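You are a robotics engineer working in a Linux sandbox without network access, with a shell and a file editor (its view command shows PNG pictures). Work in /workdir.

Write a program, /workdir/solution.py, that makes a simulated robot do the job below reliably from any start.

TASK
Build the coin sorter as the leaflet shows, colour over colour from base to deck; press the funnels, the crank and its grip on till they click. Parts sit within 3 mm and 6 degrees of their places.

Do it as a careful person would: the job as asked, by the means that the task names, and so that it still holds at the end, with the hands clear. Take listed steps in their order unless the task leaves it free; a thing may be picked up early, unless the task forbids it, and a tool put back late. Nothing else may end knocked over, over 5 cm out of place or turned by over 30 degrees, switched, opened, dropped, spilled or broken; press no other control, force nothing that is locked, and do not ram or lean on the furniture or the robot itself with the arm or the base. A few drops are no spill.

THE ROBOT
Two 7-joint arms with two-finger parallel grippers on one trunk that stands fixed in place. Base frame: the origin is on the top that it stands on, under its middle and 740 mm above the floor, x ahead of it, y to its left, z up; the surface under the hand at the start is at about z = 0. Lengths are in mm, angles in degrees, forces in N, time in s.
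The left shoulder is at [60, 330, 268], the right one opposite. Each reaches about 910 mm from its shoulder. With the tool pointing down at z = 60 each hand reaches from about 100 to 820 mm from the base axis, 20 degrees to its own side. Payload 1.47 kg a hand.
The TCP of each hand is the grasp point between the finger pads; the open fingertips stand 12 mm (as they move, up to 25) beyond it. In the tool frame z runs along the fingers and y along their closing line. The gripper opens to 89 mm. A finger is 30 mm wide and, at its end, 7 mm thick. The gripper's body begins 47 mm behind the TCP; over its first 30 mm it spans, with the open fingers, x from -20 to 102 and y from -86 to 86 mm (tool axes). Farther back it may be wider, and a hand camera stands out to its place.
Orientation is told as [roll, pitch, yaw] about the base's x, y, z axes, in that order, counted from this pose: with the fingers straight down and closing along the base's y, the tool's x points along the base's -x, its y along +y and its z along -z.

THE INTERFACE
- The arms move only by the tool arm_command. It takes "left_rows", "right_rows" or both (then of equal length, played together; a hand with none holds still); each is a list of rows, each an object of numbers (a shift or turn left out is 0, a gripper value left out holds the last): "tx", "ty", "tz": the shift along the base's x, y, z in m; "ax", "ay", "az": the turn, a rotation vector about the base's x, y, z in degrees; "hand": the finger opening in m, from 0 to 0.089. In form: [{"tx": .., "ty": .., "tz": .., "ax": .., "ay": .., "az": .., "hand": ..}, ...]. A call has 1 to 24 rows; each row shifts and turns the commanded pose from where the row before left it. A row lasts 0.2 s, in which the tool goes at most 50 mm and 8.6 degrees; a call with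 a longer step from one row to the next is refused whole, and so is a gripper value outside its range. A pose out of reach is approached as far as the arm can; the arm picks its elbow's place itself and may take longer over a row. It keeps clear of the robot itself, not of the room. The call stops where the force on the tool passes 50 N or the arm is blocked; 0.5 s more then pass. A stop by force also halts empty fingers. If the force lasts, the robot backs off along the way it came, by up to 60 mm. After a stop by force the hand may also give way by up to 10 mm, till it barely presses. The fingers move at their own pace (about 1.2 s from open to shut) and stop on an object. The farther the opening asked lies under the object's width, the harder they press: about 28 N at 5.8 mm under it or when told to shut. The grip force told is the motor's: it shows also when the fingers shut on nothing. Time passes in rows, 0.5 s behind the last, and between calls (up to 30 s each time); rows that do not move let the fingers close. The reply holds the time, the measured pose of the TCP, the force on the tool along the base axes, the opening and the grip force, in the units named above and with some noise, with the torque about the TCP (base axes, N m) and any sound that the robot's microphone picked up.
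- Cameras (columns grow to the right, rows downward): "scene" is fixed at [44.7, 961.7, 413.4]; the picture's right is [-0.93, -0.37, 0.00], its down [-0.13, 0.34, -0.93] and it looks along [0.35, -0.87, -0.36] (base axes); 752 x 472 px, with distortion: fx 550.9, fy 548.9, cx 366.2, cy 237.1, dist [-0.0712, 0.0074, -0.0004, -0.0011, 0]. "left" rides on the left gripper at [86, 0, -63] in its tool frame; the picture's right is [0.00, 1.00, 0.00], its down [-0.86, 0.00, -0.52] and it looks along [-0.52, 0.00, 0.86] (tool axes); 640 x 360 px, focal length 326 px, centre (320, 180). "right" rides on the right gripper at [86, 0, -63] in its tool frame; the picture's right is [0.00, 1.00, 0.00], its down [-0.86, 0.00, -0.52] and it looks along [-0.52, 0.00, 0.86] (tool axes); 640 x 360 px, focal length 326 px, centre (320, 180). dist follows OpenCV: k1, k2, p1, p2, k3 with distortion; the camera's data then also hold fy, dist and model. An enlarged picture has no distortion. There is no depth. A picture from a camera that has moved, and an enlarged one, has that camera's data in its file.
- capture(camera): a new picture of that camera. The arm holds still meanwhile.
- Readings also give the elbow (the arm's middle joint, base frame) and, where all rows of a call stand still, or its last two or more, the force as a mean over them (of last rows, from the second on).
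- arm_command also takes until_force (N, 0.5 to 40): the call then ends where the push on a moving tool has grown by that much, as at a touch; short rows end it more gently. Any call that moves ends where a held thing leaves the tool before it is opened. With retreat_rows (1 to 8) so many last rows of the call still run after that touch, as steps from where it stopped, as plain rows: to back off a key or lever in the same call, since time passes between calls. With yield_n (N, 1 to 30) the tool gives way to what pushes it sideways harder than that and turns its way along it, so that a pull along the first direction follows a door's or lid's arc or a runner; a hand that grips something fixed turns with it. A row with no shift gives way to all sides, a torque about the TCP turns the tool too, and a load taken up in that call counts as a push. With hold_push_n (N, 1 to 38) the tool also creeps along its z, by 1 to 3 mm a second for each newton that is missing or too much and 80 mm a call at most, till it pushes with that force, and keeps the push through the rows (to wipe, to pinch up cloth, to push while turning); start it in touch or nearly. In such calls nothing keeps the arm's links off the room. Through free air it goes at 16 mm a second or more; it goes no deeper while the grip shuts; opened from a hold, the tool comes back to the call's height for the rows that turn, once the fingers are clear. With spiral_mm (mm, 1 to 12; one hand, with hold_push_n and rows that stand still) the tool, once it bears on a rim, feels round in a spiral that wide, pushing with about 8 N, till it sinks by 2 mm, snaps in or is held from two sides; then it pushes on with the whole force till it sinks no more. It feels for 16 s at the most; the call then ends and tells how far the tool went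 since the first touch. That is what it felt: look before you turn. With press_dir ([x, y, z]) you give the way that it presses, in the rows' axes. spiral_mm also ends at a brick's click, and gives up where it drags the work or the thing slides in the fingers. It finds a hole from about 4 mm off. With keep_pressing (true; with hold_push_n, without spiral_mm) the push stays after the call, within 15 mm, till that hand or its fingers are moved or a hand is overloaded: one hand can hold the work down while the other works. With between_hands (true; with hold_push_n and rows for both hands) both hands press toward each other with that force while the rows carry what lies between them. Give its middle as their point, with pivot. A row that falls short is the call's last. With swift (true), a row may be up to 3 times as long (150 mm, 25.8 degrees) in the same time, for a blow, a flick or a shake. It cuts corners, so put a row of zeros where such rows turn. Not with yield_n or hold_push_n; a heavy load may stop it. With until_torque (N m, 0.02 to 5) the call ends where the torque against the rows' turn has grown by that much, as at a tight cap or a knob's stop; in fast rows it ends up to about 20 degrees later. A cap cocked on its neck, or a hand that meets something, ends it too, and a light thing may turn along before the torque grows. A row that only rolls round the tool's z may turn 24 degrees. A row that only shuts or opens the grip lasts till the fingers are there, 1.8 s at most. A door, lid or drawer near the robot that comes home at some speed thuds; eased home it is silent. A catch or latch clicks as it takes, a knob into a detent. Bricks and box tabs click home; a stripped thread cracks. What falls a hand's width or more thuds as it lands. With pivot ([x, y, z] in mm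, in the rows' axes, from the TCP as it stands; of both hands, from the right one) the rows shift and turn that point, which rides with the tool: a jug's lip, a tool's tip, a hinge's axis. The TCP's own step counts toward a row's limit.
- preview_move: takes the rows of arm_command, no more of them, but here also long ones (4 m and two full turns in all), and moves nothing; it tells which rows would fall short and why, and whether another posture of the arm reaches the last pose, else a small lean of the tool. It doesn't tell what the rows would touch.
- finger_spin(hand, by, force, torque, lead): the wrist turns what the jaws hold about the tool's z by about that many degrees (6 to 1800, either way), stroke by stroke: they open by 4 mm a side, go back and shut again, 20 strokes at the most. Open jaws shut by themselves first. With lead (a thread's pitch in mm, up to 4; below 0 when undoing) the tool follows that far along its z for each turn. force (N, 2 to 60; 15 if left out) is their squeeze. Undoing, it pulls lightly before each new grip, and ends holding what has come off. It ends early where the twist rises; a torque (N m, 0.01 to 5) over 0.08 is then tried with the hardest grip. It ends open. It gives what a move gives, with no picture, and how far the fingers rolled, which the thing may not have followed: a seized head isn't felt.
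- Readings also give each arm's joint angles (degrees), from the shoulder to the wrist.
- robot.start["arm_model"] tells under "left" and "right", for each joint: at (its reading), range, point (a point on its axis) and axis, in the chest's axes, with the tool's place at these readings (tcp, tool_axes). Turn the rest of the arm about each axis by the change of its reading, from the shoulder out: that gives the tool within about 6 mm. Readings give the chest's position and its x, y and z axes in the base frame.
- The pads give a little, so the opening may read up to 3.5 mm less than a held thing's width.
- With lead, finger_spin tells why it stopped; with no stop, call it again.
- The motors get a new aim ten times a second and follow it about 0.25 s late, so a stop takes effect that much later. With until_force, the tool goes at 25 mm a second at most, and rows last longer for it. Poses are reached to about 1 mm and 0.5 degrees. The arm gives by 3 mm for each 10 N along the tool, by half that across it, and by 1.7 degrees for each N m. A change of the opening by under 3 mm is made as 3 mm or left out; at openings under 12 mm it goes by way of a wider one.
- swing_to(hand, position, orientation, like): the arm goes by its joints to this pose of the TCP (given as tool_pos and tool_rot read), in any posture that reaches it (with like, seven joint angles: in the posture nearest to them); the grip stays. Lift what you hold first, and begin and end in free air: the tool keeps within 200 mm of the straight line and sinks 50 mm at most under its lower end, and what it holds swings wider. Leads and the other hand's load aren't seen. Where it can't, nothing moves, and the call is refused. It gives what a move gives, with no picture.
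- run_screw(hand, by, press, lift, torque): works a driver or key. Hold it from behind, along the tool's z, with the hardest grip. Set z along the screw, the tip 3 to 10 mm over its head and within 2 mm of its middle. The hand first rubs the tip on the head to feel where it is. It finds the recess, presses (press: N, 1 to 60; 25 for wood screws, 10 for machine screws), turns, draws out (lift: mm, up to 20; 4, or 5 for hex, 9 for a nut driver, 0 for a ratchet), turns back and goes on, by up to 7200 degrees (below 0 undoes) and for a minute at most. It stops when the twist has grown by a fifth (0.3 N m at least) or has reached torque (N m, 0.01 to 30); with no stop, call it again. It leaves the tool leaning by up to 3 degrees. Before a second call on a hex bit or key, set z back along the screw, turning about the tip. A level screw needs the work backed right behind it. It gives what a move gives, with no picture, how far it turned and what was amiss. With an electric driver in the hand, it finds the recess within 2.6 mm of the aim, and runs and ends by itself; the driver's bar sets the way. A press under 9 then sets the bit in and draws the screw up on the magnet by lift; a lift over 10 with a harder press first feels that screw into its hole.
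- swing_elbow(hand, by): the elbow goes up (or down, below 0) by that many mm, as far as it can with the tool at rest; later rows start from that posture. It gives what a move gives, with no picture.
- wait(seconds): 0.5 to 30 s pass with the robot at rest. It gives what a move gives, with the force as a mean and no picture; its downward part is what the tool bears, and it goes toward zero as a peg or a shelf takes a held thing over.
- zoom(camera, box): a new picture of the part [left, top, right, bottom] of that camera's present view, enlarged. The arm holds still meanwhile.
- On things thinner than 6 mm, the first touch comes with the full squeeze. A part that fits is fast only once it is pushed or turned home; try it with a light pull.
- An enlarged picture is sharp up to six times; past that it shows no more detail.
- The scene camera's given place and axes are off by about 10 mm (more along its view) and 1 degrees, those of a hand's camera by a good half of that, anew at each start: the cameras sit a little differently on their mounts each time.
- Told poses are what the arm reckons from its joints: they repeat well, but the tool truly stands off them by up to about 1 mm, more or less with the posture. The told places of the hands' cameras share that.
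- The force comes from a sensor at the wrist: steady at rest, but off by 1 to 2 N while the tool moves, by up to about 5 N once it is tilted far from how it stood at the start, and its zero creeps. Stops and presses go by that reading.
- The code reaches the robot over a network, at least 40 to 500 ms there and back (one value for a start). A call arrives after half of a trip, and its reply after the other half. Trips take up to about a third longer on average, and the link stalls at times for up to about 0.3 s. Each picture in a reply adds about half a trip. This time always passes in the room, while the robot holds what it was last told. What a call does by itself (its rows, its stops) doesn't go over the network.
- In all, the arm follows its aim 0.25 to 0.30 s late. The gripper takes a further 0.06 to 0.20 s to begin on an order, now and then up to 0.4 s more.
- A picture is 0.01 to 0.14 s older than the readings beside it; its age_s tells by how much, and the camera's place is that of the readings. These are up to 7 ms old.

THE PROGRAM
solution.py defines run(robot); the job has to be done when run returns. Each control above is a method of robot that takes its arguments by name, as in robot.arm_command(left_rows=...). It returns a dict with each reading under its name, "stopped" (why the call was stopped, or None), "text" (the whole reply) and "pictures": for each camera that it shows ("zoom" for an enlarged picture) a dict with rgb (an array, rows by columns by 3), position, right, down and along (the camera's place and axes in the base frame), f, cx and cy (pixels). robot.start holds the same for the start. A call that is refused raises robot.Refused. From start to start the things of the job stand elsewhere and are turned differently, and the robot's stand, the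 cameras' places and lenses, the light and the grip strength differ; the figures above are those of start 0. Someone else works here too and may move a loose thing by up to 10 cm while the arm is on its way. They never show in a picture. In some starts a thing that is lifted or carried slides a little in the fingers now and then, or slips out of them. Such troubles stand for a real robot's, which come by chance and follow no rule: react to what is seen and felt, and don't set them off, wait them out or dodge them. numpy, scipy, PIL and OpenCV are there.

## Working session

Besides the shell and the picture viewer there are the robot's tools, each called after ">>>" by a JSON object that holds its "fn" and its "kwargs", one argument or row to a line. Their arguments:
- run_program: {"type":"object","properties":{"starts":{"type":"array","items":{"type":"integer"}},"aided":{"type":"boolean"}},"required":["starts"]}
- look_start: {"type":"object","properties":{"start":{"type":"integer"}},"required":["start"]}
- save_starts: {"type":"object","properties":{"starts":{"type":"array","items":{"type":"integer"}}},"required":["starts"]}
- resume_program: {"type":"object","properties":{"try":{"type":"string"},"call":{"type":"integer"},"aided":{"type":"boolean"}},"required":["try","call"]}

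Start 0 reads:
time_s: 0.0
left_tool_pos: [369.2, 131.0, 331.7]
left_tool_rot: [0.0, 0.0, 0.0]
left_contact_force: [0.0, 0.0, 0.0]
left_ft_torque: [0.0, 0.0, 0.0]
left_grip_width: 88.9
left_gripper_force: 0.1
left_joint angles: [61.2, -23.8, -22.7, 121.1, -9.1, 81.1, -138.4]
left_elbow: [42.0, 405.0, 556.1]
right_tool_pos: [422.3, -190.3, 253.8]
right_tool_rot: [-0.3, -0.1, 0.1]
right_contact_force: [0.0, 0.0, 0.0]
right_ft_torque: [0.0, 0.0, 0.0]
right_grip_width: 88.9
right_gripper_force: 0.1
right_joint angles: [52.7, -18.9, -28.2, 129.5, -9.8, 67.7, -150.5]
right_elbow: [48.9, -385.9, 560.1]
chest position: [0.1, -0.1, 268.0]
chest axes: [[1.0, 0.0, 0.0], [0.0, 1.0, 0.0], [0.0, 0.0, 1.0]]
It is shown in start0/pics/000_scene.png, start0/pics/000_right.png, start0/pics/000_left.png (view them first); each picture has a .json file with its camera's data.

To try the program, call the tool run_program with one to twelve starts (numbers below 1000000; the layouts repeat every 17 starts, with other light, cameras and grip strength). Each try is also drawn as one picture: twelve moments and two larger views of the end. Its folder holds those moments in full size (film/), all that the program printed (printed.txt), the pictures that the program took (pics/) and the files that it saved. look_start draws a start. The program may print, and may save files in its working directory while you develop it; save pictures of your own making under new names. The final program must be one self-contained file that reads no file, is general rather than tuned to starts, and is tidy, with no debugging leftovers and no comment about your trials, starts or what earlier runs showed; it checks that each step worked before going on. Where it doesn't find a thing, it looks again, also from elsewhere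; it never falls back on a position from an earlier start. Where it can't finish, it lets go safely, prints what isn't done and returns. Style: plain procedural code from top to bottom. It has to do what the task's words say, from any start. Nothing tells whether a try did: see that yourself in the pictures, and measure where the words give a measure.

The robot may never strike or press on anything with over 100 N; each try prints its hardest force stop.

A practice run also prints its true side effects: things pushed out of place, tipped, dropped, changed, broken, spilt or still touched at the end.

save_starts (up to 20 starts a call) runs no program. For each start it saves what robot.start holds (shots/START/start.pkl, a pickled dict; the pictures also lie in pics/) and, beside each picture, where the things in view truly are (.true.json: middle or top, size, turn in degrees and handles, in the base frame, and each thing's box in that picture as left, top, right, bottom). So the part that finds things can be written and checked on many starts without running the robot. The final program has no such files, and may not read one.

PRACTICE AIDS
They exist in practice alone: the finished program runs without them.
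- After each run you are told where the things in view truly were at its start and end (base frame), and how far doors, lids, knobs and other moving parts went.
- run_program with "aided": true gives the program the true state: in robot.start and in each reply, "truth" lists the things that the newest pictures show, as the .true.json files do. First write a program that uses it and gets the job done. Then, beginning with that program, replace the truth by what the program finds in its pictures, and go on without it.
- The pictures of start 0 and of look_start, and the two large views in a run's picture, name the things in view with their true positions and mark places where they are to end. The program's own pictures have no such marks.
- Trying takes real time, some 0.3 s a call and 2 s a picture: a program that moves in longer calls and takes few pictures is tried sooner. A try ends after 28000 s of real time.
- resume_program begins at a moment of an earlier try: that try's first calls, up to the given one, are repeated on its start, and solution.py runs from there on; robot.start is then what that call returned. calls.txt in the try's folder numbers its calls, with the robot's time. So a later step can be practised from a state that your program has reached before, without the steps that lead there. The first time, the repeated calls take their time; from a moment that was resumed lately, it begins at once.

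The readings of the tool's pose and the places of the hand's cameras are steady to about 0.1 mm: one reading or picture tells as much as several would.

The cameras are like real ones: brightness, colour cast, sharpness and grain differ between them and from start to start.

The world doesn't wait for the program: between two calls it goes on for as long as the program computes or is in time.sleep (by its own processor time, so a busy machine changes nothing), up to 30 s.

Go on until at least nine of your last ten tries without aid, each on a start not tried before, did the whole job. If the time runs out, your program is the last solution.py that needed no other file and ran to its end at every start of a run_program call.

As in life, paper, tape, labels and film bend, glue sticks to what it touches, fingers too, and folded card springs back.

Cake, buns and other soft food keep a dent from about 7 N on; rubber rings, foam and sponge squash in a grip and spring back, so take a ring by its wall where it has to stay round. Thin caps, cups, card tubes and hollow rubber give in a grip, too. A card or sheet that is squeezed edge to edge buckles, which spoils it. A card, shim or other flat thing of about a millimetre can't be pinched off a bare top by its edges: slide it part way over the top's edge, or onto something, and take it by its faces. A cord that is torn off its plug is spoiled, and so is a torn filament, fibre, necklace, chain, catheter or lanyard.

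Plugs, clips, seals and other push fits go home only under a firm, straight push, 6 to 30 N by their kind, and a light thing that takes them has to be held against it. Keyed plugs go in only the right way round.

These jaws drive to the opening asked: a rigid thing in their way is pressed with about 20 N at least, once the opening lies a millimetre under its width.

```bash
cd /workdir; ls -laR . | head -50; for f in start0/pics/*.json; do echo $f; cat $f; echo; done; nproc; free -g; python3 -V
```

```text
.:
total 16
drwxr-xr-x  4 agent agent 4096 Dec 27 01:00 .
drwxr-xr-x 22 root  root  4096 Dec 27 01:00 ..
drwxr-xr-x  2 agent agent 4096 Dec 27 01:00 pics
drwxr-xr-x  3 agent agent 4096 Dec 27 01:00 start0

./pics:
total 8
drwxr-xr-x 2 agent agent 4096 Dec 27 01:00 .
drwxr-xr-x 4 agent agent 4096 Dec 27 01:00 ..

./start0:
total 12
drwxr-xr-x 3 agent agent 4096 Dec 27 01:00 .
drwxr-xr-x 4 agent agent 4096 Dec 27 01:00 ..
drwxr-xr-x 2 agent agent 4096 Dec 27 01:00 pics

./start0/pics:
total 1220
drwxr-xr-x 2 agent agent   4096 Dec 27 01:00 .
drwxr-xr-x 3 agent agent   4096 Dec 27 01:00 ..
-rw-r--r-- 1 agent agent    194 Jan  1  1970 000_left.json
-rw-r--r-- 1 agent agent 333808 Jan  1  1970 000_left.png
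-rw-r--r-- 1 agent agent    195 Jan  1  1970 000_right.json
-rw-r--r-- 1 agent agent 370716 Jan  1  1970 000_right.png
-rw-r--r-- 1 agent agent    274 Jan  1  1970 000_scene.json
-rw-r--r-- 1 agent agent 517562 Jan  1  1970 000_scene.png
start0/pics/000_left.json
{"position": [282.0, 129.3, 395.0], "right": [0.0004, 1.0, -0.0001], "down": [0.8554, -0.0003, 0.5179], "along": [0.5179, -0.0003, -0.8554], "f": 326.4, "cx": 320.0, "cy": 180.0, "age_s": 0.035}
start0/pics/000_right.json
{"position": [336.8, -190.1, 317.8], "right": [-0.0008, 1.0, -0.0046], "down": [0.8544, 0.0031, 0.5197], "along": [0.5197, -0.0035, -0.8544], "f": 326.4, "cx": 320.0, "cy": 180.0, "age_s": 0.025}
start0/pics/000_scene.json
{"position": [44.7, 961.7, 413.4], "right": [-0.9286, -0.371, 0.0], "down": [-0.1349, 0.3377, -0.9315], "along": [0.3456, -0.8651, -0.3636], "f": 550.9, "cx": 366.2, "cy": 237.1, "fy": 548.9, "dist": [-0.0712, 0.0074, -0.0004, -0.0011, 0], "model": "radial", "age_s": 0.052}
2
               total        used        free      shared  buff/cache   available
Mem:               3           0           3           0           0           3
Swap:              0           0           0
Python 3.13.15
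```

View /workdir/start0/pics/000_scene.png

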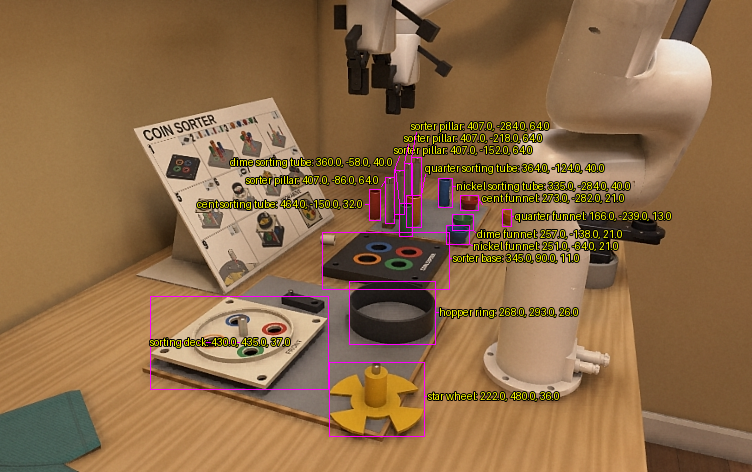

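View /workdir/start0/pics/000_right.png

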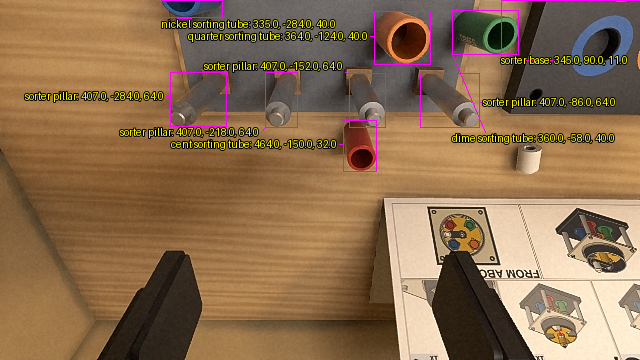

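View /workdir/start0/pics/000_left.png

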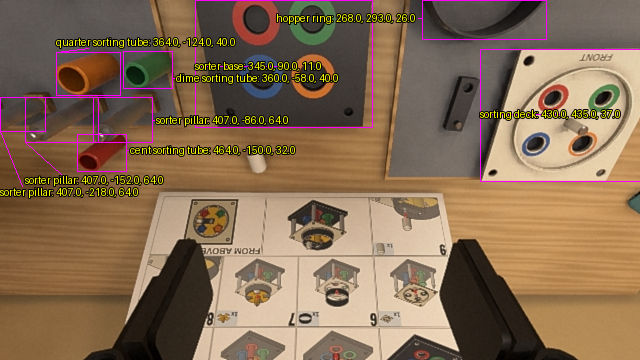

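>>> {"fn": "save_starts", "kwargs": {
  "starts": [0,1,2,3,4,5,6,7,8,9,10,11,12,13,14,15,16]
}}

```text
shots/0: start.pkl, pics/000_scene.true.json, pics/000_right.true.json, pics/000_left.true.json
shots/1: start.pkl, pics/000_scene.true.json, pics/000_right.true.json, pics/000_left.true.json
shots/2: start.pkl, pics/000_scene.true.json, pics/000_right.true.json, pics/000_left.true.json
shots/3: start.pkl, pics/000_scene.true.json, pics/000_right.true.json, pics/000_left.true.json
shots/4: start.pkl, pics/000_scene.true.json, pics/000_right.true.json, pics/000_left.true.json
shots/5: start.pkl, pics/000_scene.true.json, pics/000_right.true.json, pics/000_left.true.json
shots/6: start.pkl, pics/000_scene.true.json, pics/000_right.true.json, pics/000_left.true.json
shots/7: start.pkl, pics/000_scene.true.json, pics/000_right.true.json, pics/000_left.true.json
shots/8: start.pkl, pics/000_scene.true.json, pics/000_right.true.json, pics/000_left.true.json
shots/9: start.pkl, pics/000_scene.true.json, pics/000_right.true.json, pics/000_left.true.json
shots/10: start.pkl, pics/000_scene.true.json, pics/000_right.true.json, pics/000_left.true.json
shots/11: start.pkl, pics/000_scene.true.json, pics/000_right.true.json, pics/000_left.true.json
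shots/12: start.pkl, pics/000_scene.true.json, pics/000_right.true.json, pics/000_left.true.json
shots/13: start.pkl, pics/000_scene.true.json, pics/000_right.true.json, pics/000_left.true.json
shots/14: start.pkl, pics/000_scene.true.json, pics/000_right.true.json, pics/000_left.true.json
shots/15: start.pkl, pics/000_scene.true.json, pics/000_right.true.json, pics/000_left.true.json
shots/16: start.pkl, pics/000_scene.true.json, pics/000_right.true.json, pics/000_left.true.json
```

```bash
cd /workdir; ls shots/0 shots/0/pics; cat shots/0/pics/000_scene.true.json; echo; cat shots/0/pics/000_left.true.json; python3 -c "
import pickle
d=pickle.load(open('shots/0/start.pkl','rb'))
for k,v in d.items():
    if k=='pictures':
        for c,p in v.items(): print(c,{a:(b.shape if a=='rgb' else b) for a,b in p.items()})
    else: print(k,':',v)
"; pip list 2>/dev/null
```

```text
shots/0:
pics
start.pkl

shots/0/pics:
000_left.json
000_left.png
000_left.true.json
000_right.json
000_right.png
000_right.true.json
000_scene.json
000_scene.png
000_scene.true.json
{"time_s": 0.0, "things": [{"name": "sorter base", "centre": [345.0, 90.0, 11.0], "size": [184.0, 184.0, 21.0], "yaw": -90.0, "tilt": 0, "foot_top_z": [0.0, 21.0], "box": [322, 232, 449, 289]}, {"name": "dime sorting tube", "centre": [360.0, -58.0, 40.0], "size": [25.0, 25.0, 64.0], "yaw": 50.0, "tilt": 0, "foot_top_z": [8.0, 72.0], "box": [399, 203, 412, 236]}, {"name": "cent sorting tube", "centre": [464.0, -150.0, 32.0], "size": [26.0, 26.0, 64.0], "yaw": 115.0, "tilt": 0, "foot_top_z": [0.0, 64.0], "box": [369, 189, 380, 220]}, {"name": "nickel sorting tube", "centre": [335.0, -284.0, 40.0], "size": [28.0, 28.0, 64.0], "yaw": -90.0, "tilt": 0, "foot_top_z": [8.0, 72.0], "box": [438, 178, 452, 207]}, {"name": "quarter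 sorting tube", "centre": [364.0, -124.0, 40.0], "size": [31.0, 31.0, 64.0], "yaw": 73.0, "tilt": 0, "foot_top_z": [8.0, 72.0], "box": [406, 195, 421, 227]}, {"name": "sorter pillar", "centre": [407.0, -86.0, 64.0], "size": [18.0, 18.0, 110.0], "yaw": -90.0, "tilt": 0, "foot_top_z": [9.0, 119.0], "box": [385, 177, 394, 223]}, {"name": "sorter pillar", "centre": [407.0, -152.0, 64.0], "size": [18.0, 18.0, 110.0], "yaw": -90.0, "tilt": 0, "foot_top_z": [9.0, 119.0], "box": [394, 170, 404, 214]}, {"name": "sorter pillar", "centre": [407.0, -218.0, 64.0], "size": [18.0, 18.0, 110.0], "yaw": -90.0, "tilt": 0, "foot_top_z": [9.0, 119.0], "box": [404, 163, 412, 203]}, {"name": "sorter pillar", "centre": [407.0, -284.0, 64.0], "size": [18.0, 18.0, 110.0], "yaw": -90.0, "tilt": 0, "foot_top_z": [9.0, 119.0], "box": [411, 157, 421, 195]}, {"name": "sorting deck", "centre": [430.0, 435.0, 37.0], "size": [170.0, 170.0, 34.0], "yaw": -90.0, "tilt": 0, "foot_top_z": [20.0, 54.0], "box": [150, 296, 328, 389]}, {"name": "hopper ring", "centre": [268.0, 293.0, 26.0], "size": [126.0, 126.0, 36.0], "yaw": -90.0, "tilt": 0, "foot_top_z": [8.0, 44.0], "box": [349, 281, 435, 344]}, {"name": "star wheel", "centre": [222.0, 480.0, 36.0], "size": [114.0, 114.0, 55.0], "yaw": -18.0, "tilt": 0, "foot_top_z": [8.0, 63.0], "box": [329, 362, 424, 436]}, {"name": "dime funnel", "centre": [257.0, -138.0, 21.0], "size": [44.0, 44.0, 26.0], "yaw": -147.0, "tilt": 0, "foot_top_z": [8.0, 34.0], "box": [452, 214, 473, 230]}, {"name": "cent funnel", "centre": [273.0, -282.0, 21.0], "size": [44.0, 44.0, 26.0], "yaw": -18.0, "tilt": 0, "foot_top_z": [8.0, 34.0], "box": [460, 195, 478, 210]}, {"name": "nickel funnel", "centre": [251.0, -64.0, 21.0], "size": [44.0, 44.0, 26.0], "yaw": -166.0, "tilt": 0, "foot_top_z":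 [8.0, 34.0], "box": [446, 225, 469, 244]}, {"name": "quarter funnel", "centre": [166.0, -239.0, 13.0], "size": [44.0, 44.0, 26.0], "yaw": -166.0, "tilt": 0, "foot_top_z": [0.0, 26.0], "box": [502, 209, 511, 226]}]}
{"time_s": 0.0, "things": [{"name": "sorter base", "centre": [345.0, 90.0, 11.0], "size": [184.0, 184.0, 21.0], "yaw": -90.0, "tilt": 0, "foot_top_z": [0.0, 21.0], "box": [195, 0, 372, 127]}, {"name": "dime sorting tube", "centre": [360.0, -58.0, 40.0], "size": [25.0, 25.0, 64.0], "yaw": 50.0, "tilt": 0, "foot_top_z": [8.0, 72.0], "box": [123, 51, 172, 88]}, {"name": "cent sorting tube", "centre": [464.0, -150.0, 32.0], "size": [26.0, 26.0, 64.0], "yaw": 115.0, "tilt": 0, "foot_top_z": [0.0, 64.0], "box": [77, 134, 126, 171]}, {"name": "nickel sorting tube", "centre": [335.0, -284.0, 40.0], "size": [28.0, 28.0, 64.0], "yaw": -90.0, "tilt": 0, "foot_top_z": [8.0, 72.0]}, {"name": "quarter sorting tube", "centre": [364.0, -124.0, 40.0], "size": [31.0, 31.0, 64.0], "yaw": 73.0, "tilt": 0, "foot_top_z": [8.0, 72.0], "box": [56, 52, 120, 95]}, {"name": "sorter pillar", "centre": [407.0, -86.0, 64.0], "size": [18.0, 18.0, 110.0], "yaw": -90.0, "tilt": 0, "foot_top_z": [9.0, 119.0], "box": [93, 97, 152, 142]}, {"name": "sorter pillar", "centre": [407.0, -152.0, 64.0], "size": [18.0, 18.0, 110.0], "yaw": -90.0, "tilt": 0, "foot_top_z": [9.0, 119.0], "box": [25, 97, 98, 142]}, {"name": "sorter pillar", "centre": [407.0, -218.0, 64.0], "size": [18.0, 18.0, 110.0], "yaw": -90.0, "tilt": 0, "foot_top_z": [9.0, 119.0], "box": [0, 97, 45, 131]}, {"name": "sorter pillar", "centre": [407.0, -284.0, 64.0], "size": [18.0, 18.0, 110.0], "yaw": -90.0, "tilt": 0, "foot_top_z": [9.0, 119.0]}, {"name": "sorting deck", "centre": [430.0, 435.0, 37.0], "size": [170.0, 170.0, 34.0], "yaw":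 -90.0, "tilt": 0, "foot_top_z": [20.0, 54.0], "box": [480, 49, 640, 181]}, {"name": "hopper ring", "centre": [268.0, 293.0, 26.0], "size": [126.0, 126.0, 36.0], "yaw": -90.0, "tilt": 0, "foot_top_z": [8.0, 44.0], "box": [422, 0, 546, 39]}, {"name": "star wheel", "centre": [222.0, 480.0, 36.0], "size": [114.0, 114.0, 55.0], "yaw": -18.0, "tilt": 0, "foot_top_z": [8.0, 63.0]}, {"name": "dime funnel", "centre": [257.0, -138.0, 21.0], "size": [44.0, 44.0, 26.0], "yaw": -147.0, "tilt": 0, "foot_top_z": [8.0, 34.0]}, {"name": "cent funnel", "centre": [273.0, -282.0, 21.0], "size": [44.0, 44.0, 26.0], "yaw": -18.0, "tilt": 0, "foot_top_z": [8.0, 34.0]}, {"name": "nickel funnel", "centre": [251.0, -64.0, 21.0], "size": [44.0, 44.0, 26.0], "yaw": -166.0, "tilt": 0, "foot_top_z": [8.0, 34.0]}, {"name": "quarter funnel", "centre": [166.0, -239.0, 13.0], "size": [44.0, 44.0, 26.0], "yaw": -166.0, "tilt": 0, "foot_top_z": [0.0, 26.0]}]}stopped : None
text : time_s: 0.0
left_tool_pos: [369.2, 131.0, 331.7]
left_tool_rot: [0.0, 0.0, 0.0]
left_contact_force: [0.0, 0.0, 0.0]
left_ft_torque: [0.0, 0.0, 0.0]
left_grip_width: 88.9
left_gripper_force: 0.1
left_joint angles: [61.2, -23.8, -22.7, 121.1, -9.1, 81.1, -138.4]
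left_elbow: [42.0, 405.0, 556.1]
right_tool_pos: [422.3, -190.3, 253.8]
right_tool_rot: [-0.3, -0.1, 0.1]
right_contact_force: [0.0, 0.0, 0.0]
right_ft_torque: [0.0, 0.0, 0.0]
right_grip_width: 88.9
right_gripper_force: 0.1
right_joint angles: [52.7, -18.9, -28.2, 129.5, -9.8, 67.7, -150.5]
right_elbow: [48.9, -385.9, 560.1]
chest position: [0.1, -0.1, 268.0]
chest axes: [[1.0, 0.0, 0.0], [0.0, 1.0, 0.0], [0.0, 0.0, 1.0]]
time_s : 0.0
left_tool_pos : [369.2, 131.0, 331.7]
left_tool_rot : [0.0, 0.0, 0.0]
left_contact_force : [0.0, 0.0, 0.0]
left_ft_torque : [0.0, 0.0, 0.0]
left_grip_width : 88.9
left_gripper_force : 0.1
left_joint angles : [61.2, -23.8, -22.7, 121.1, -9.1, 81.1, -138.4]
left_elbow : [42.0, 405.0, 556.1]
right_tool_pos : [422.3, -190.3, 253.8]
right_tool_rot : [-0.3, -0.1, 0.1]
right_contact_force : [0.0, 0.0, 0.0]
right_ft_torque : [0.0, 0.0, 0.0]
right_grip_width : 88.9
right_gripper_force : 0.1
right_joint angles : [52.7, -18.9, -28.2, 129.5, -9.8, 67.7, -150.5]
right_elbow : [48.9, -385.9, 560.1]
chest position : [0.1, -0.1, 268.0]
chest axes : [[1.0, 0.0, 0.0], [0.0, 1.0, 0.0], [0.0, 0.0, 1.0]]
scene {'position': array([ 44.7, 961.7, 413.4]), 'right': array([-0.9286, -0.371 ,  0.    ]), 'down': array([-0.1349,  0.3377, -0.9315]), 'along': array([ 0.3456, -0.8651, -0.3636]), 'f': 550.9, 'cx': 366.2, 'cy': 237.1, 'fy': 548.9, 'dist': array([-0.0712,  0.0074, -0.0004, -0.0011,  0.    ]), 'model': 'radial', 'age_s': 0.052, 'rgb': (472, 752, 3)}
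right {'position': array([ 336.8, -190.1,  317.8]), 'right': array([-8.0e-04,  1.0e+00, -4.6e-03]), 'down': array([0.8544, 0.0031, 0.5197]), 'along': array([ 0.5197, -0.0035, -0.8544]), 'f': 326.4, 'cx': 320.0, 'cy': 180.0, 'age_s': 0.025, 'rgb': (360, 640, 3)}
left {'position': array([282. , 129.3, 395. ]), 'right': array([ 4.e-04,  1.e+00, -1.e-04]), 'down': array([ 8.554e-01, -3.000e-04,  5.179e-01]), 'along': array([ 5.179e-01, -3.000e-04, -8.554e-01]), 'f': 326.4, 'cx': 320.0, 'cy': 180.0, 'age_s': 0.035, 'rgb': (360, 640, 3)}
arm_model : {'left': {'at': [61.16, -23.79, -22.74, 121.1, -9.08, 81.14, -138.43], 'range': [[-175.0, 175.0], [-116.0, 118.0], [-175.0, 175.0], [-3.0, 181.0], [-175.0, 175.0], [-95.0, 178.0], [-175.0, 175.0]], 'point': [[60.0, 330.0, 0.0], [60.0, 330.0, 0.0], [3.0, 433.5, 268.1], [42.1, 404.5, 287.7], [312.2, 181.2, 310.5], [312.2, 181.2, 310.5], [369.0, 130.8, 213.5]], 'axis': [[0.0, 0.0, -1.0], [0.8759, 0.4824, 0.0], [0.1946, -0.3533, -0.915], [0.6372, 0.7547, -0.1559], [-0.739, 0.6558, 0.1542], [0.6637, 0.748, -0.0001], [0.0002, -0.0001, 1.0]], 'slides': [False, False, False, False, False, False, False], 'tcp': [369.0, 130.8, 63.7], 'tool_axes': [[-1.0, 0.0003, 0.0002], [0.0003, 1.0, 0.0001], [-0.0002, 0.0001, -1.0]]}, 'right': {'at': [52.72, -18.93, -28.18, 129.46, -9.83, 67.68, -150.47], 'range': [[-175.0, 175.0], [-116.0, 118.0], [-175.0, 175.0], [-3.0, 181.0], [-175.0, 175.0], [-95.0, 178.0], [-175.0, 175.0]], 'point': [[60.0, -330.0, 0.0], [60.0, -330.0, 0.0], [2.4, -405.6, 277.2], [48.7, -385.8, 292.2], [356.0, -226.7, 232.6], [356.0, -226.7, 232.6], [422.2, -189.6, 135.6]], 'axis': [[0.0, 0.0, 1.0], [-0.7957, 0.6057, 0.0], [-0.1965, -0.2582, 0.9459], [-0.4308, 0.8893, 0.1532], [0.8049, 0.4555, -0.3804], [-0.4942, 0.8693, -0.0047], [0.0018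, -0.0044, -1.0]], 'slides': [False, False, False, False, False, False, False], 'tcp': [422.5, -190.2, -14.2], 'tool_axes': [[-1.0, -0.0015, -0.0018], [-0.0014, 1.0, -0.0044], [0.0018, -0.0044, -1.0]]}}
```

```bash
cd /workdir; python3 -c "
import json,pickle,glob
import numpy as np
from PIL import Image
for s in range(17):
    d=pickle.load(open(f'shots/{s}/start.pkl','rb'))
    T={}
    for c in ['scene','left','right']:
        for i,t in enumerate(json.load(open(f'shots/{s}/pics/000_{c}.true.json'))['things']):
            T[(t['name'],tuple(t['centre']))]=t
    print('START',s,d['left_tool_pos'],d['left_tool_rot'],d['right_tool_pos'],d['right_tool_rot'],d['chest position'],d['pictures']['scene']['position'], d['pictures']['scene']['along'],d['pictures']['left']['f'],d['pictures']['right']['f'])
    print('   '+'; '.join(f\"{t['name'].replace('sorting ','').replace('sorter ','')} {[int(x) for x in t['centre']]} y{t['yaw']:.0f}\"+(f\" TILT{t['tilt']}\" if t['tilt'] else '') for t in T.values()))
ims=[pickle.load(open(f'shots/{s}/start.pkl','rb'))['pictures']['scene']['rgb'] for s in range(17)]
print([i.shape for i in ims])
import cv2
ims=[cv2.resize(i,(752,472)) for i in ims]
ims.append(ims[0]*0)
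for k in range(3):
    Image.fromarray(np.vstack([np.hstack(ims[k*6+r*2:k*6+r*2+2]) for r in range(3)])).save(f'/tmp/m{k}.png')
"
```

```text
START 0 [369.2, 131.0, 331.7] [0.0, 0.0, 0.0] [422.3, -190.3, 253.8] [-0.3, -0.1, 0.1] [0.1, -0.1, 268.0] [ 44.7 961.7 413.4] [ 0.3456 -0.8651 -0.3636] 326.4 326.4
   base [345, 90, 11] y-90; dime tube [360, -58, 40] y50; cent tube [464, -150, 32] y115; nickel tube [335, -284, 40] y-90; quarter tube [364, -124, 40] y73; pillar [407, -86, 64] y-90; pillar [407, -152, 64] y-90; pillar [407, -218, 64] y-90; pillar [407, -284, 64] y-90; deck [430, 435, 37] y-90; hopper ring [268, 293, 26] y-90; star wheel [222, 480, 36] y-18; dime funnel [257, -138, 21] y-147; cent funnel [273, -282, 21] y-18; nickel funnel [251, -64, 21] y-166; quarter funnel [166, -239, 13] y-166
START 1 [461.6, 31.9, 299.3] [0.0, 0.0, 0.0] [384.3, -258.2, 312.5] [0.1, 0.0, 0.0] [-0.1, 0.1, 268.0] [ 129.1    5.6 1048.8] [ 0.1616  0.0171 -0.9867] 326.4 326.4
   base [286, 30, 11] y-169; dime tube [355, -145, 40] y-9; cent tube [462, -158, 32] y-5; nickel tube [335, -334, 40] y-90; quarter tube [324, -228, 40] y-24; pillar [407, -136, 64] y-90; pillar [407, -202, 64] y-90; pillar [407, -268, 64] y-90; pillar [407, -334, 64] y-90; deck [430, 385, 37] y-90; hopper ring [268, 243, 26] y-90; star wheel [201, 380, 36] y-5; dime funnel [263, -202, 21] y-90; cent funnel [172, -228, 13] y-63; nickel funnel [212, -132, 18] y-115 TILT18; quarter funnel [247, -300, 21] y-170
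START 2 [343.0, 189.0, 336.2] [0.1, 0.0, -0.2] [444.2, -130.3, 257.8] [0.0, 0.0, 0.0] [0.1, 0.1, 268.0] [ -40.3   21.9 1381.6] [ 0.2821  0.0394 -0.9586] 326.4 326.4
   base [343, 145, 11] y-82; dime tube [360, -184, 40] y79; cent tube [464, -60, 32] y69; nickel tube [335, -234, 40] y-90; quarter tube [355, -60, 40] y-23; pillar [407, -36, 64] y-90; pillar [407, -102, 64] y-90; pillar [407, -168, 64] y-90; pillar [407, -234, 64] y-90; deck [430, 485, 37] y-90; hopper ring [251, 362, 26] y-8; star wheel [260, 510, 36] y-90; dime funnel [464, -232, 13] y17; cent funnel [270, -171, 21] y-148; nickel funnel [287, -8, 21] y60; quarter funnel [141, -192, 13] y37
START 3 [370.6, 125.1, 329.6] [-0.1, 0.0, 0.0] [331.3, -208.8, 353.5] [0.0, 0.0, 0.0] [0.1, 0.2, 267.9] [ -14.5  198.5 1036.6] [ 0.2242 -0.1644 -0.9606] 326.4 326.4
   base [222, 87, 11] y-10; dime tube [301, -253, 40] y25; cent tube [297, -74, 40] y-179; nickel tube [413, -263, 32] y-170; quarter tube [285, -152, 40] y-90; pillar [357, -86, 64] y-90; pillar [357, -152, 64] y-90; pillar [357, -218, 64] y-90; pillar [357, -284, 64] y-90; deck [380, 435, 37] y-90; hopper ring [218, 293, 26] y-90; star wheel [210, 460, 36] y-90; dime funnel [213, -152, 21] y-90; cent funnel [236, -276, 21] y-78; nickel funnel [184, -86, 21] y18; quarter funnel [15, -196, 13] y107
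START 4 [421.2, 191.9, 316.0] [0.0, 0.0, 0.1] [372.0, -122.0, 343.0] [-0.1, -0.1, 0.1] [0.1, -0.0, 268.1] [146.9 828.7 761.2] [ 0.2053 -0.6519 -0.73  ] 326.4 326.4
   base [286, 139, 11] y-98; dime tube [337, -227, 40] y51; cent tube [343, -7, 40] y11; nickel tube [267, -49, 40] y-155; quarter tube [488, -147, 16] y86 TILT90; pillar [407, -36, 64] y-90; pillar [407, -102, 64] y-90; pillar [407, -168, 64] y-90; pillar [407, -234, 64] y-90; deck [430, 485, 37] y-90; hopper ring [259, 351, 26] y173; star wheel [260, 510, 36] y-90; dime funnel [263, -102, 21] y-90; cent funnel [269, -187, 21] y-10; nickel funnel [350, -99, 21] y-55; quarter funnel [137, -221, 13] y48
START 5 [453.1, 94.1, 243.8] [0.0, 0.1, 0.1] [407.5, -219.4, 283.0] [0.0, 0.0, 0.0] [0.1, -0.1, 268.0] [ 99.1 820.4 693.9] [ 0.229  -0.7069 -0.6692] 326.4 326.4
   base [381, 35, 11] y106; dime tube [495, -104, 13] y93 TILT90; cent tube [461, -214, 32] y146; nickel tube [350, -265, 40] y110; quarter tube [337, -204, 40] y-91; pillar [410, -139, 64] y-91; pillar [409, -205, 64] y-91; pillar [407, -271, 64] y-91; pillar [406, -337, 64] y-91; deck [424, 384, 37] y-91; hopper ring [260, 243, 26] y-91; star wheel [218, 438, 36] y-30; dime funnel [346, -133, 21] y72; cent funnel [234, -350, 21] y-147; nickel funnel [236, -138, 21] y92; quarter funnel [251, -228, 21] y-56
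START 6 [410.7, 213.9, 255.2] [0.0, 0.0, 0.1] [375.1, -114.7, 328.1] [0.1, -0.1, -0.1] [-0.2, -0.1, 268.1] [ -68.2  -36.6 1426. ] [ 0.2381  0.1272 -0.9629] 326.4 326.4
   base [344, 133, 11] y-95; dime tube [338, -221, 40] y-143; cent tube [357, -153, 40] y-1; nickel tube [491, -60, 14] y-88 TILT90; quarter tube [207, -79, 32] y157; pillar [407, -36, 64] y-90; pillar [407, -102, 64] y-90; pillar [407, -168, 64] y-90; pillar [407, -234, 64] y-90; deck [431, 498, 37] y-91; hopper ring [266, 376, 26] y-2; star wheel [242, 533, 36] y49; dime funnel [258, -14, 21] y95; cent funnel [160, -192, 13] y-62; nickel funnel [461, -235, 17] y14 TILT16; quarter funnel [263, -168, 21] y-90
START 7 [459.1, 53.2, 341.2] [0.0, 0.1, -0.1] [362.5, -287.5, 328.5] [0.0, 0.0, 0.0] [-0.1, 0.1, 268.0] [ -37.7 -356.5  892.9] [ 0.3592  0.3526 -0.8641] 326.4 326.4
   base [423, 30, 11] y4; dime tube [483, -303, 13] y86 TILT90; cent tube [502, -203, 13] y87 TILT90; nickel tube [335, -334, 40] y-90; quarter tube [334, -170, 40] y-67; pillar [407, -136, 64] y-90; pillar [407, -202, 64] y-90; pillar [407, -268, 64] y-90; pillar [407, -334, 64] y-90; deck [430, 385, 37] y-90; hopper ring [268, 243, 26] y-90; star wheel [260, 410, 36] y-90; dime funnel [319, -263, 21] y-4; cent funnel [282, -337, 21] y3; nickel funnel [275, -110, 21] y-3; quarter funnel [176, -327, 13] y-112
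START 8 [411.1, 213.0, 326.4] [0.0, 0.0, 0.1] [361.1, -151.6, 336.0] [-0.1, 0.1, 0.1] [-0.1, -0.1, 268.2] [-92.1  21.5 775.8] [ 0.4453  0.1417 -0.8841] 326.4 326.4
   base [299, 146, 11] y99; dime tube [343, -37, 40] y29; cent tube [461, -12, 32] y-147; nickel tube [335, -234, 40] y-90; quarter tube [335, -102, 40] y-90; pillar [407, -36, 64] y-90; pillar [407, -102, 64] y-90; pillar [407, -168, 64] y-90; pillar [407, -234, 64] y-90; deck [430, 485, 37] y-90; hopper ring [268, 343, 26] y-90; star wheel [214, 531, 36] y115; dime funnel [263, -102, 21] y-90; cent funnel [264, -181, 21] y151; nickel funnel [243, -3, 21] y4; quarter funnel [148, -153, 13] y137
START 9 [423.6, 186.0, 257.0] [0.0, 0.0, 0.0] [370.6, -126.4, 328.1] [-0.1, -0.1, 0.1] [-0.1, -0.0, 268.0] [ 91.2 931.4 687.1] [ 0.2359 -0.7212 -0.6514] 326.4 326.4
   base [282, 140, 11] y-9; dime tube [485, -198, 12] y-89 TILT90; cent tube [462, -73, 32] y119; nickel tube [302, -222, 40] y177; quarter tube [347, -120, 40] y72; pillar [407, -36, 64] y-90; pillar [407, -102, 64] y-90; pillar [407, -168, 64] y-90; pillar [407, -234, 64] y-90; deck [430, 485, 37] y-90; hopper ring [268, 343, 26] y-90; star wheel [236, 538, 36] y-156; dime funnel [330, -34, 21] y37; cent funnel [142, -187, 13] y-30; nickel funnel [205, -89, 13] y42; quarter funnel [263, -168, 21] y-90
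START 10 [417.8, 198.9, 308.4] [0.0, 0.0, 0.0] [363.5, -146.0, 348.6] [0.0, 0.0, 0.0] [0.1, 0.2, 267.9] [ -76.1   44.9 1030.1] [ 0.3673  0.0875 -0.926 ] 326.4 326.4
   base [285, 136, 11] y83; dime tube [335, -168, 40] y-90; cent tube [459, -127, 32] y-149; nickel tube [493, -210, 14] y86 TILT90; quarter tube [315, -114, 40] y-96; pillar [407, -36, 64] y-90; pillar [407, -102, 64] y-90; pillar [407, -168, 64] y-90; pillar [407, -234, 64] y-90; deck [430, 485, 37] y-90; hopper ring [261, 370, 26] y88; star wheel [260, 510, 36] y-90; dime funnel [263, -102, 21] y-90; cent funnel [82, -185, 13] y-178; nickel funnel [240, -31, 21] y-157; quarter funnel [240, -221, 21] y79
START 11 [499.0, 229.4, 269.2] [0.0, 0.0, 0.0] [438.8, -146.5, 246.9] [0.0, 0.0, 0.0] [0.1, 0.1, 268.0] [  76.8   96.3 1049.7] [ 0.2004  0.0198 -0.9795] 326.4 326.4
   base [372, 144, 11] y-82; dime tube [314, -126, 40] y90; cent tube [464, -215, 32] y75; nickel tube [335, -234, 40] y-90; quarter tube [485, -58, 15] y-92 TILT90; pillar [407, -36, 64] y-90; pillar [407, -102, 64] y-90; pillar [407, -168, 64] y-90; pillar [407, -234, 64] y-90; deck [430, 485, 37] y-90; hopper ring [227, 371, 26] y91; star wheel [260, 510, 36] y-90; dime funnel [263, -102, 21] y-90; cent funnel [154, -215, 13] y72; nickel funnel [310, -10, 21] y-104; quarter funnel [244, -168, 21] y-120
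START 12 [398.5, 235.1, 316.0] [0.0, 0.0, 0.0] [373.8, -117.1, 299.9] [0.0, 0.0, -0.1] [0.2, 0.1, 268.1] [ -46.7   71.5 1058. ] [ 0.3478 -0.0053 -0.9375] 326.4 326.4
   base [356, 126, 11] y-93; dime tube [315, -138, 40] y153; cent tube [462, -191, 32] y36; nickel tube [492, -269, 32] y19; quarter tube [330, -55, 40] y-173; pillar [407, -36, 64] y-90; pillar [407, -102, 64] y-90; pillar [407, -168, 64] y-90; pillar [407, -234, 64] y-90; deck [419, 489, 37] y-86; hopper ring [242, 313, 26] y-89; star wheel [203, 452, 36] y-84; dime funnel [263, -102, 21] y-90; cent funnel [129, -145, 13] y-165; nickel funnel [240, -40, 21] y172; quarter funnel [274, -203, 21] y-80
START 13 [360.5, 153.1, 333.2] [0.0, 0.0, 0.0] [446.4, -204.4, 314.5] [0.0, 0.0, 0.0] [0.1, -0.1, 268.0] [-97.7  21.8 771.5] [ 0.3879  0.1358 -0.9117] 326.4 326.4
   base [290, 94, 11] y-99; dime tube [438, -233, 13] y-92 TILT90; cent tube [222, -137, 40] y156; nickel tube [310, -280, 40] y-70; quarter tube [414, -104, 32] y164; pillar [357, -86, 64] y-90; pillar [357, -152, 64] y-90; pillar [357, -218, 64] y-90; pillar [357, -284, 64] y-90; deck [380, 435, 37] y-90; hopper ring [218, 293, 26] y-90; star wheel [190, 464, 36] y66; dime funnel [276, -196, 21] y111; cent funnel [62, -235, 13] y80; nickel funnel [160, -86, 17] y110 TILT16; quarter funnel [229, -280, 21] y-19
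START 14 [373.5, 119.4, 310.5] [0.0, 0.0, 0.1] [416.2, -202.4, 246.5] [0.0, 0.0, 0.1] [-0.0, -0.0, 268.0] [-91.7  20.2 775.8] [ 0.4477  0.1336 -0.8842] 326.4 326.4
   base [429, 128, 11] y-79; dime tube [335, -168, 40] y-90; cent tube [368, -53, 40] y-172; nickel tube [349, -229, 40] y-98; quarter tube [498, -268, 16] y89 TILT90; pillar [407, -36, 64] y-90; pillar [407, -102, 64] y-90; pillar [407, -168, 64] y-90; pillar [407, -234, 64] y-90; deck [430, 485, 37] y-90; hopper ring [268, 343, 26] y-90; star wheel [227, 501, 36] y-150; dime funnel [206, -112, 13] y-106; cent funnel [268, -217, 21] y-154; nickel funnel [270, -17, 21] y5; quarter funnel [154, -188, 13] y-44
START 15 [425.7, 182.7, 298.5] [0.0, 0.0, 0.1] [373.7, -117.8, 322.3] [0.0, 0.1, 0.0] [0.1, -0.1, 268.1] [ -34.9  173.9 1031.7] [ 0.3831 -0.1005 -0.9182] 326.4 326.4
   base [351, 134, 11] y-180; dime tube [365, -209, 40] y-23; cent tube [460, -5, 32] y79; nickel tube [206, -104, 32] y-178; quarter tube [464, -158, 32] y20; pillar [407, -36, 64] y-90; pillar [407, -102, 64] y-90; pillar [407, -168, 64] y-90; pillar [407, -234, 64] y-90; deck [430, 485, 37] y-90; hopper ring [268, 343, 26] y-90; star wheel [218, 536, 36] y-179; dime funnel [333, -19, 21] y-149; cent funnel [145, -134, 13] y66; nickel funnel [462, -78, 17] y131 TILT15; quarter funnel [217, -251, 19] y-156 TILT21
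START 16 [426.2, 179.9, 242.8] [0.0, 0.0, 0.0] [430.0, -171.9, 295.2] [0.0, 0.0, -0.1] [0.2, -0.0, 267.9] [118.6 888.  650. ] [ 0.2469 -0.7526 -0.6104] 326.4 326.4
   base [416, 115, 11] y-94; dime tube [361, -175, 40] y-91; cent tube [353, -53, 40] y-74; nickel tube [335, -234, 40] y-90; quarter tube [323, -116, 40] y106; pillar [407, -36, 64] y-90; pillar [407, -102, 64] y-90; pillar [407, -168, 64] y-90; pillar [407, -234, 64] y-90; deck [425, 485, 37] y-90; hopper ring [264, 342, 26] y-90; star wheel [255, 508, 36] y-90; dime funnel [263, -102, 21] y-90; cent funnel [249, -195, 21] y-110; nickel funnel [261, -7, 21] y157; quarter funnel [133, -140, 13] y132
[(472, 752, 3), (472, 752, 3), (472, 752, 3), (472, 752, 3), (472, 752, 3), (472, 752, 3), (472, 752, 3), (472, 752, 3), (472, 752, 3), (472, 752, 3), (472, 752, 3), (472, 752, 3), (472, 752, 3), (472, 752, 3), (472, 752, 3), (472, 752, 3), (472, 752, 3)]
```

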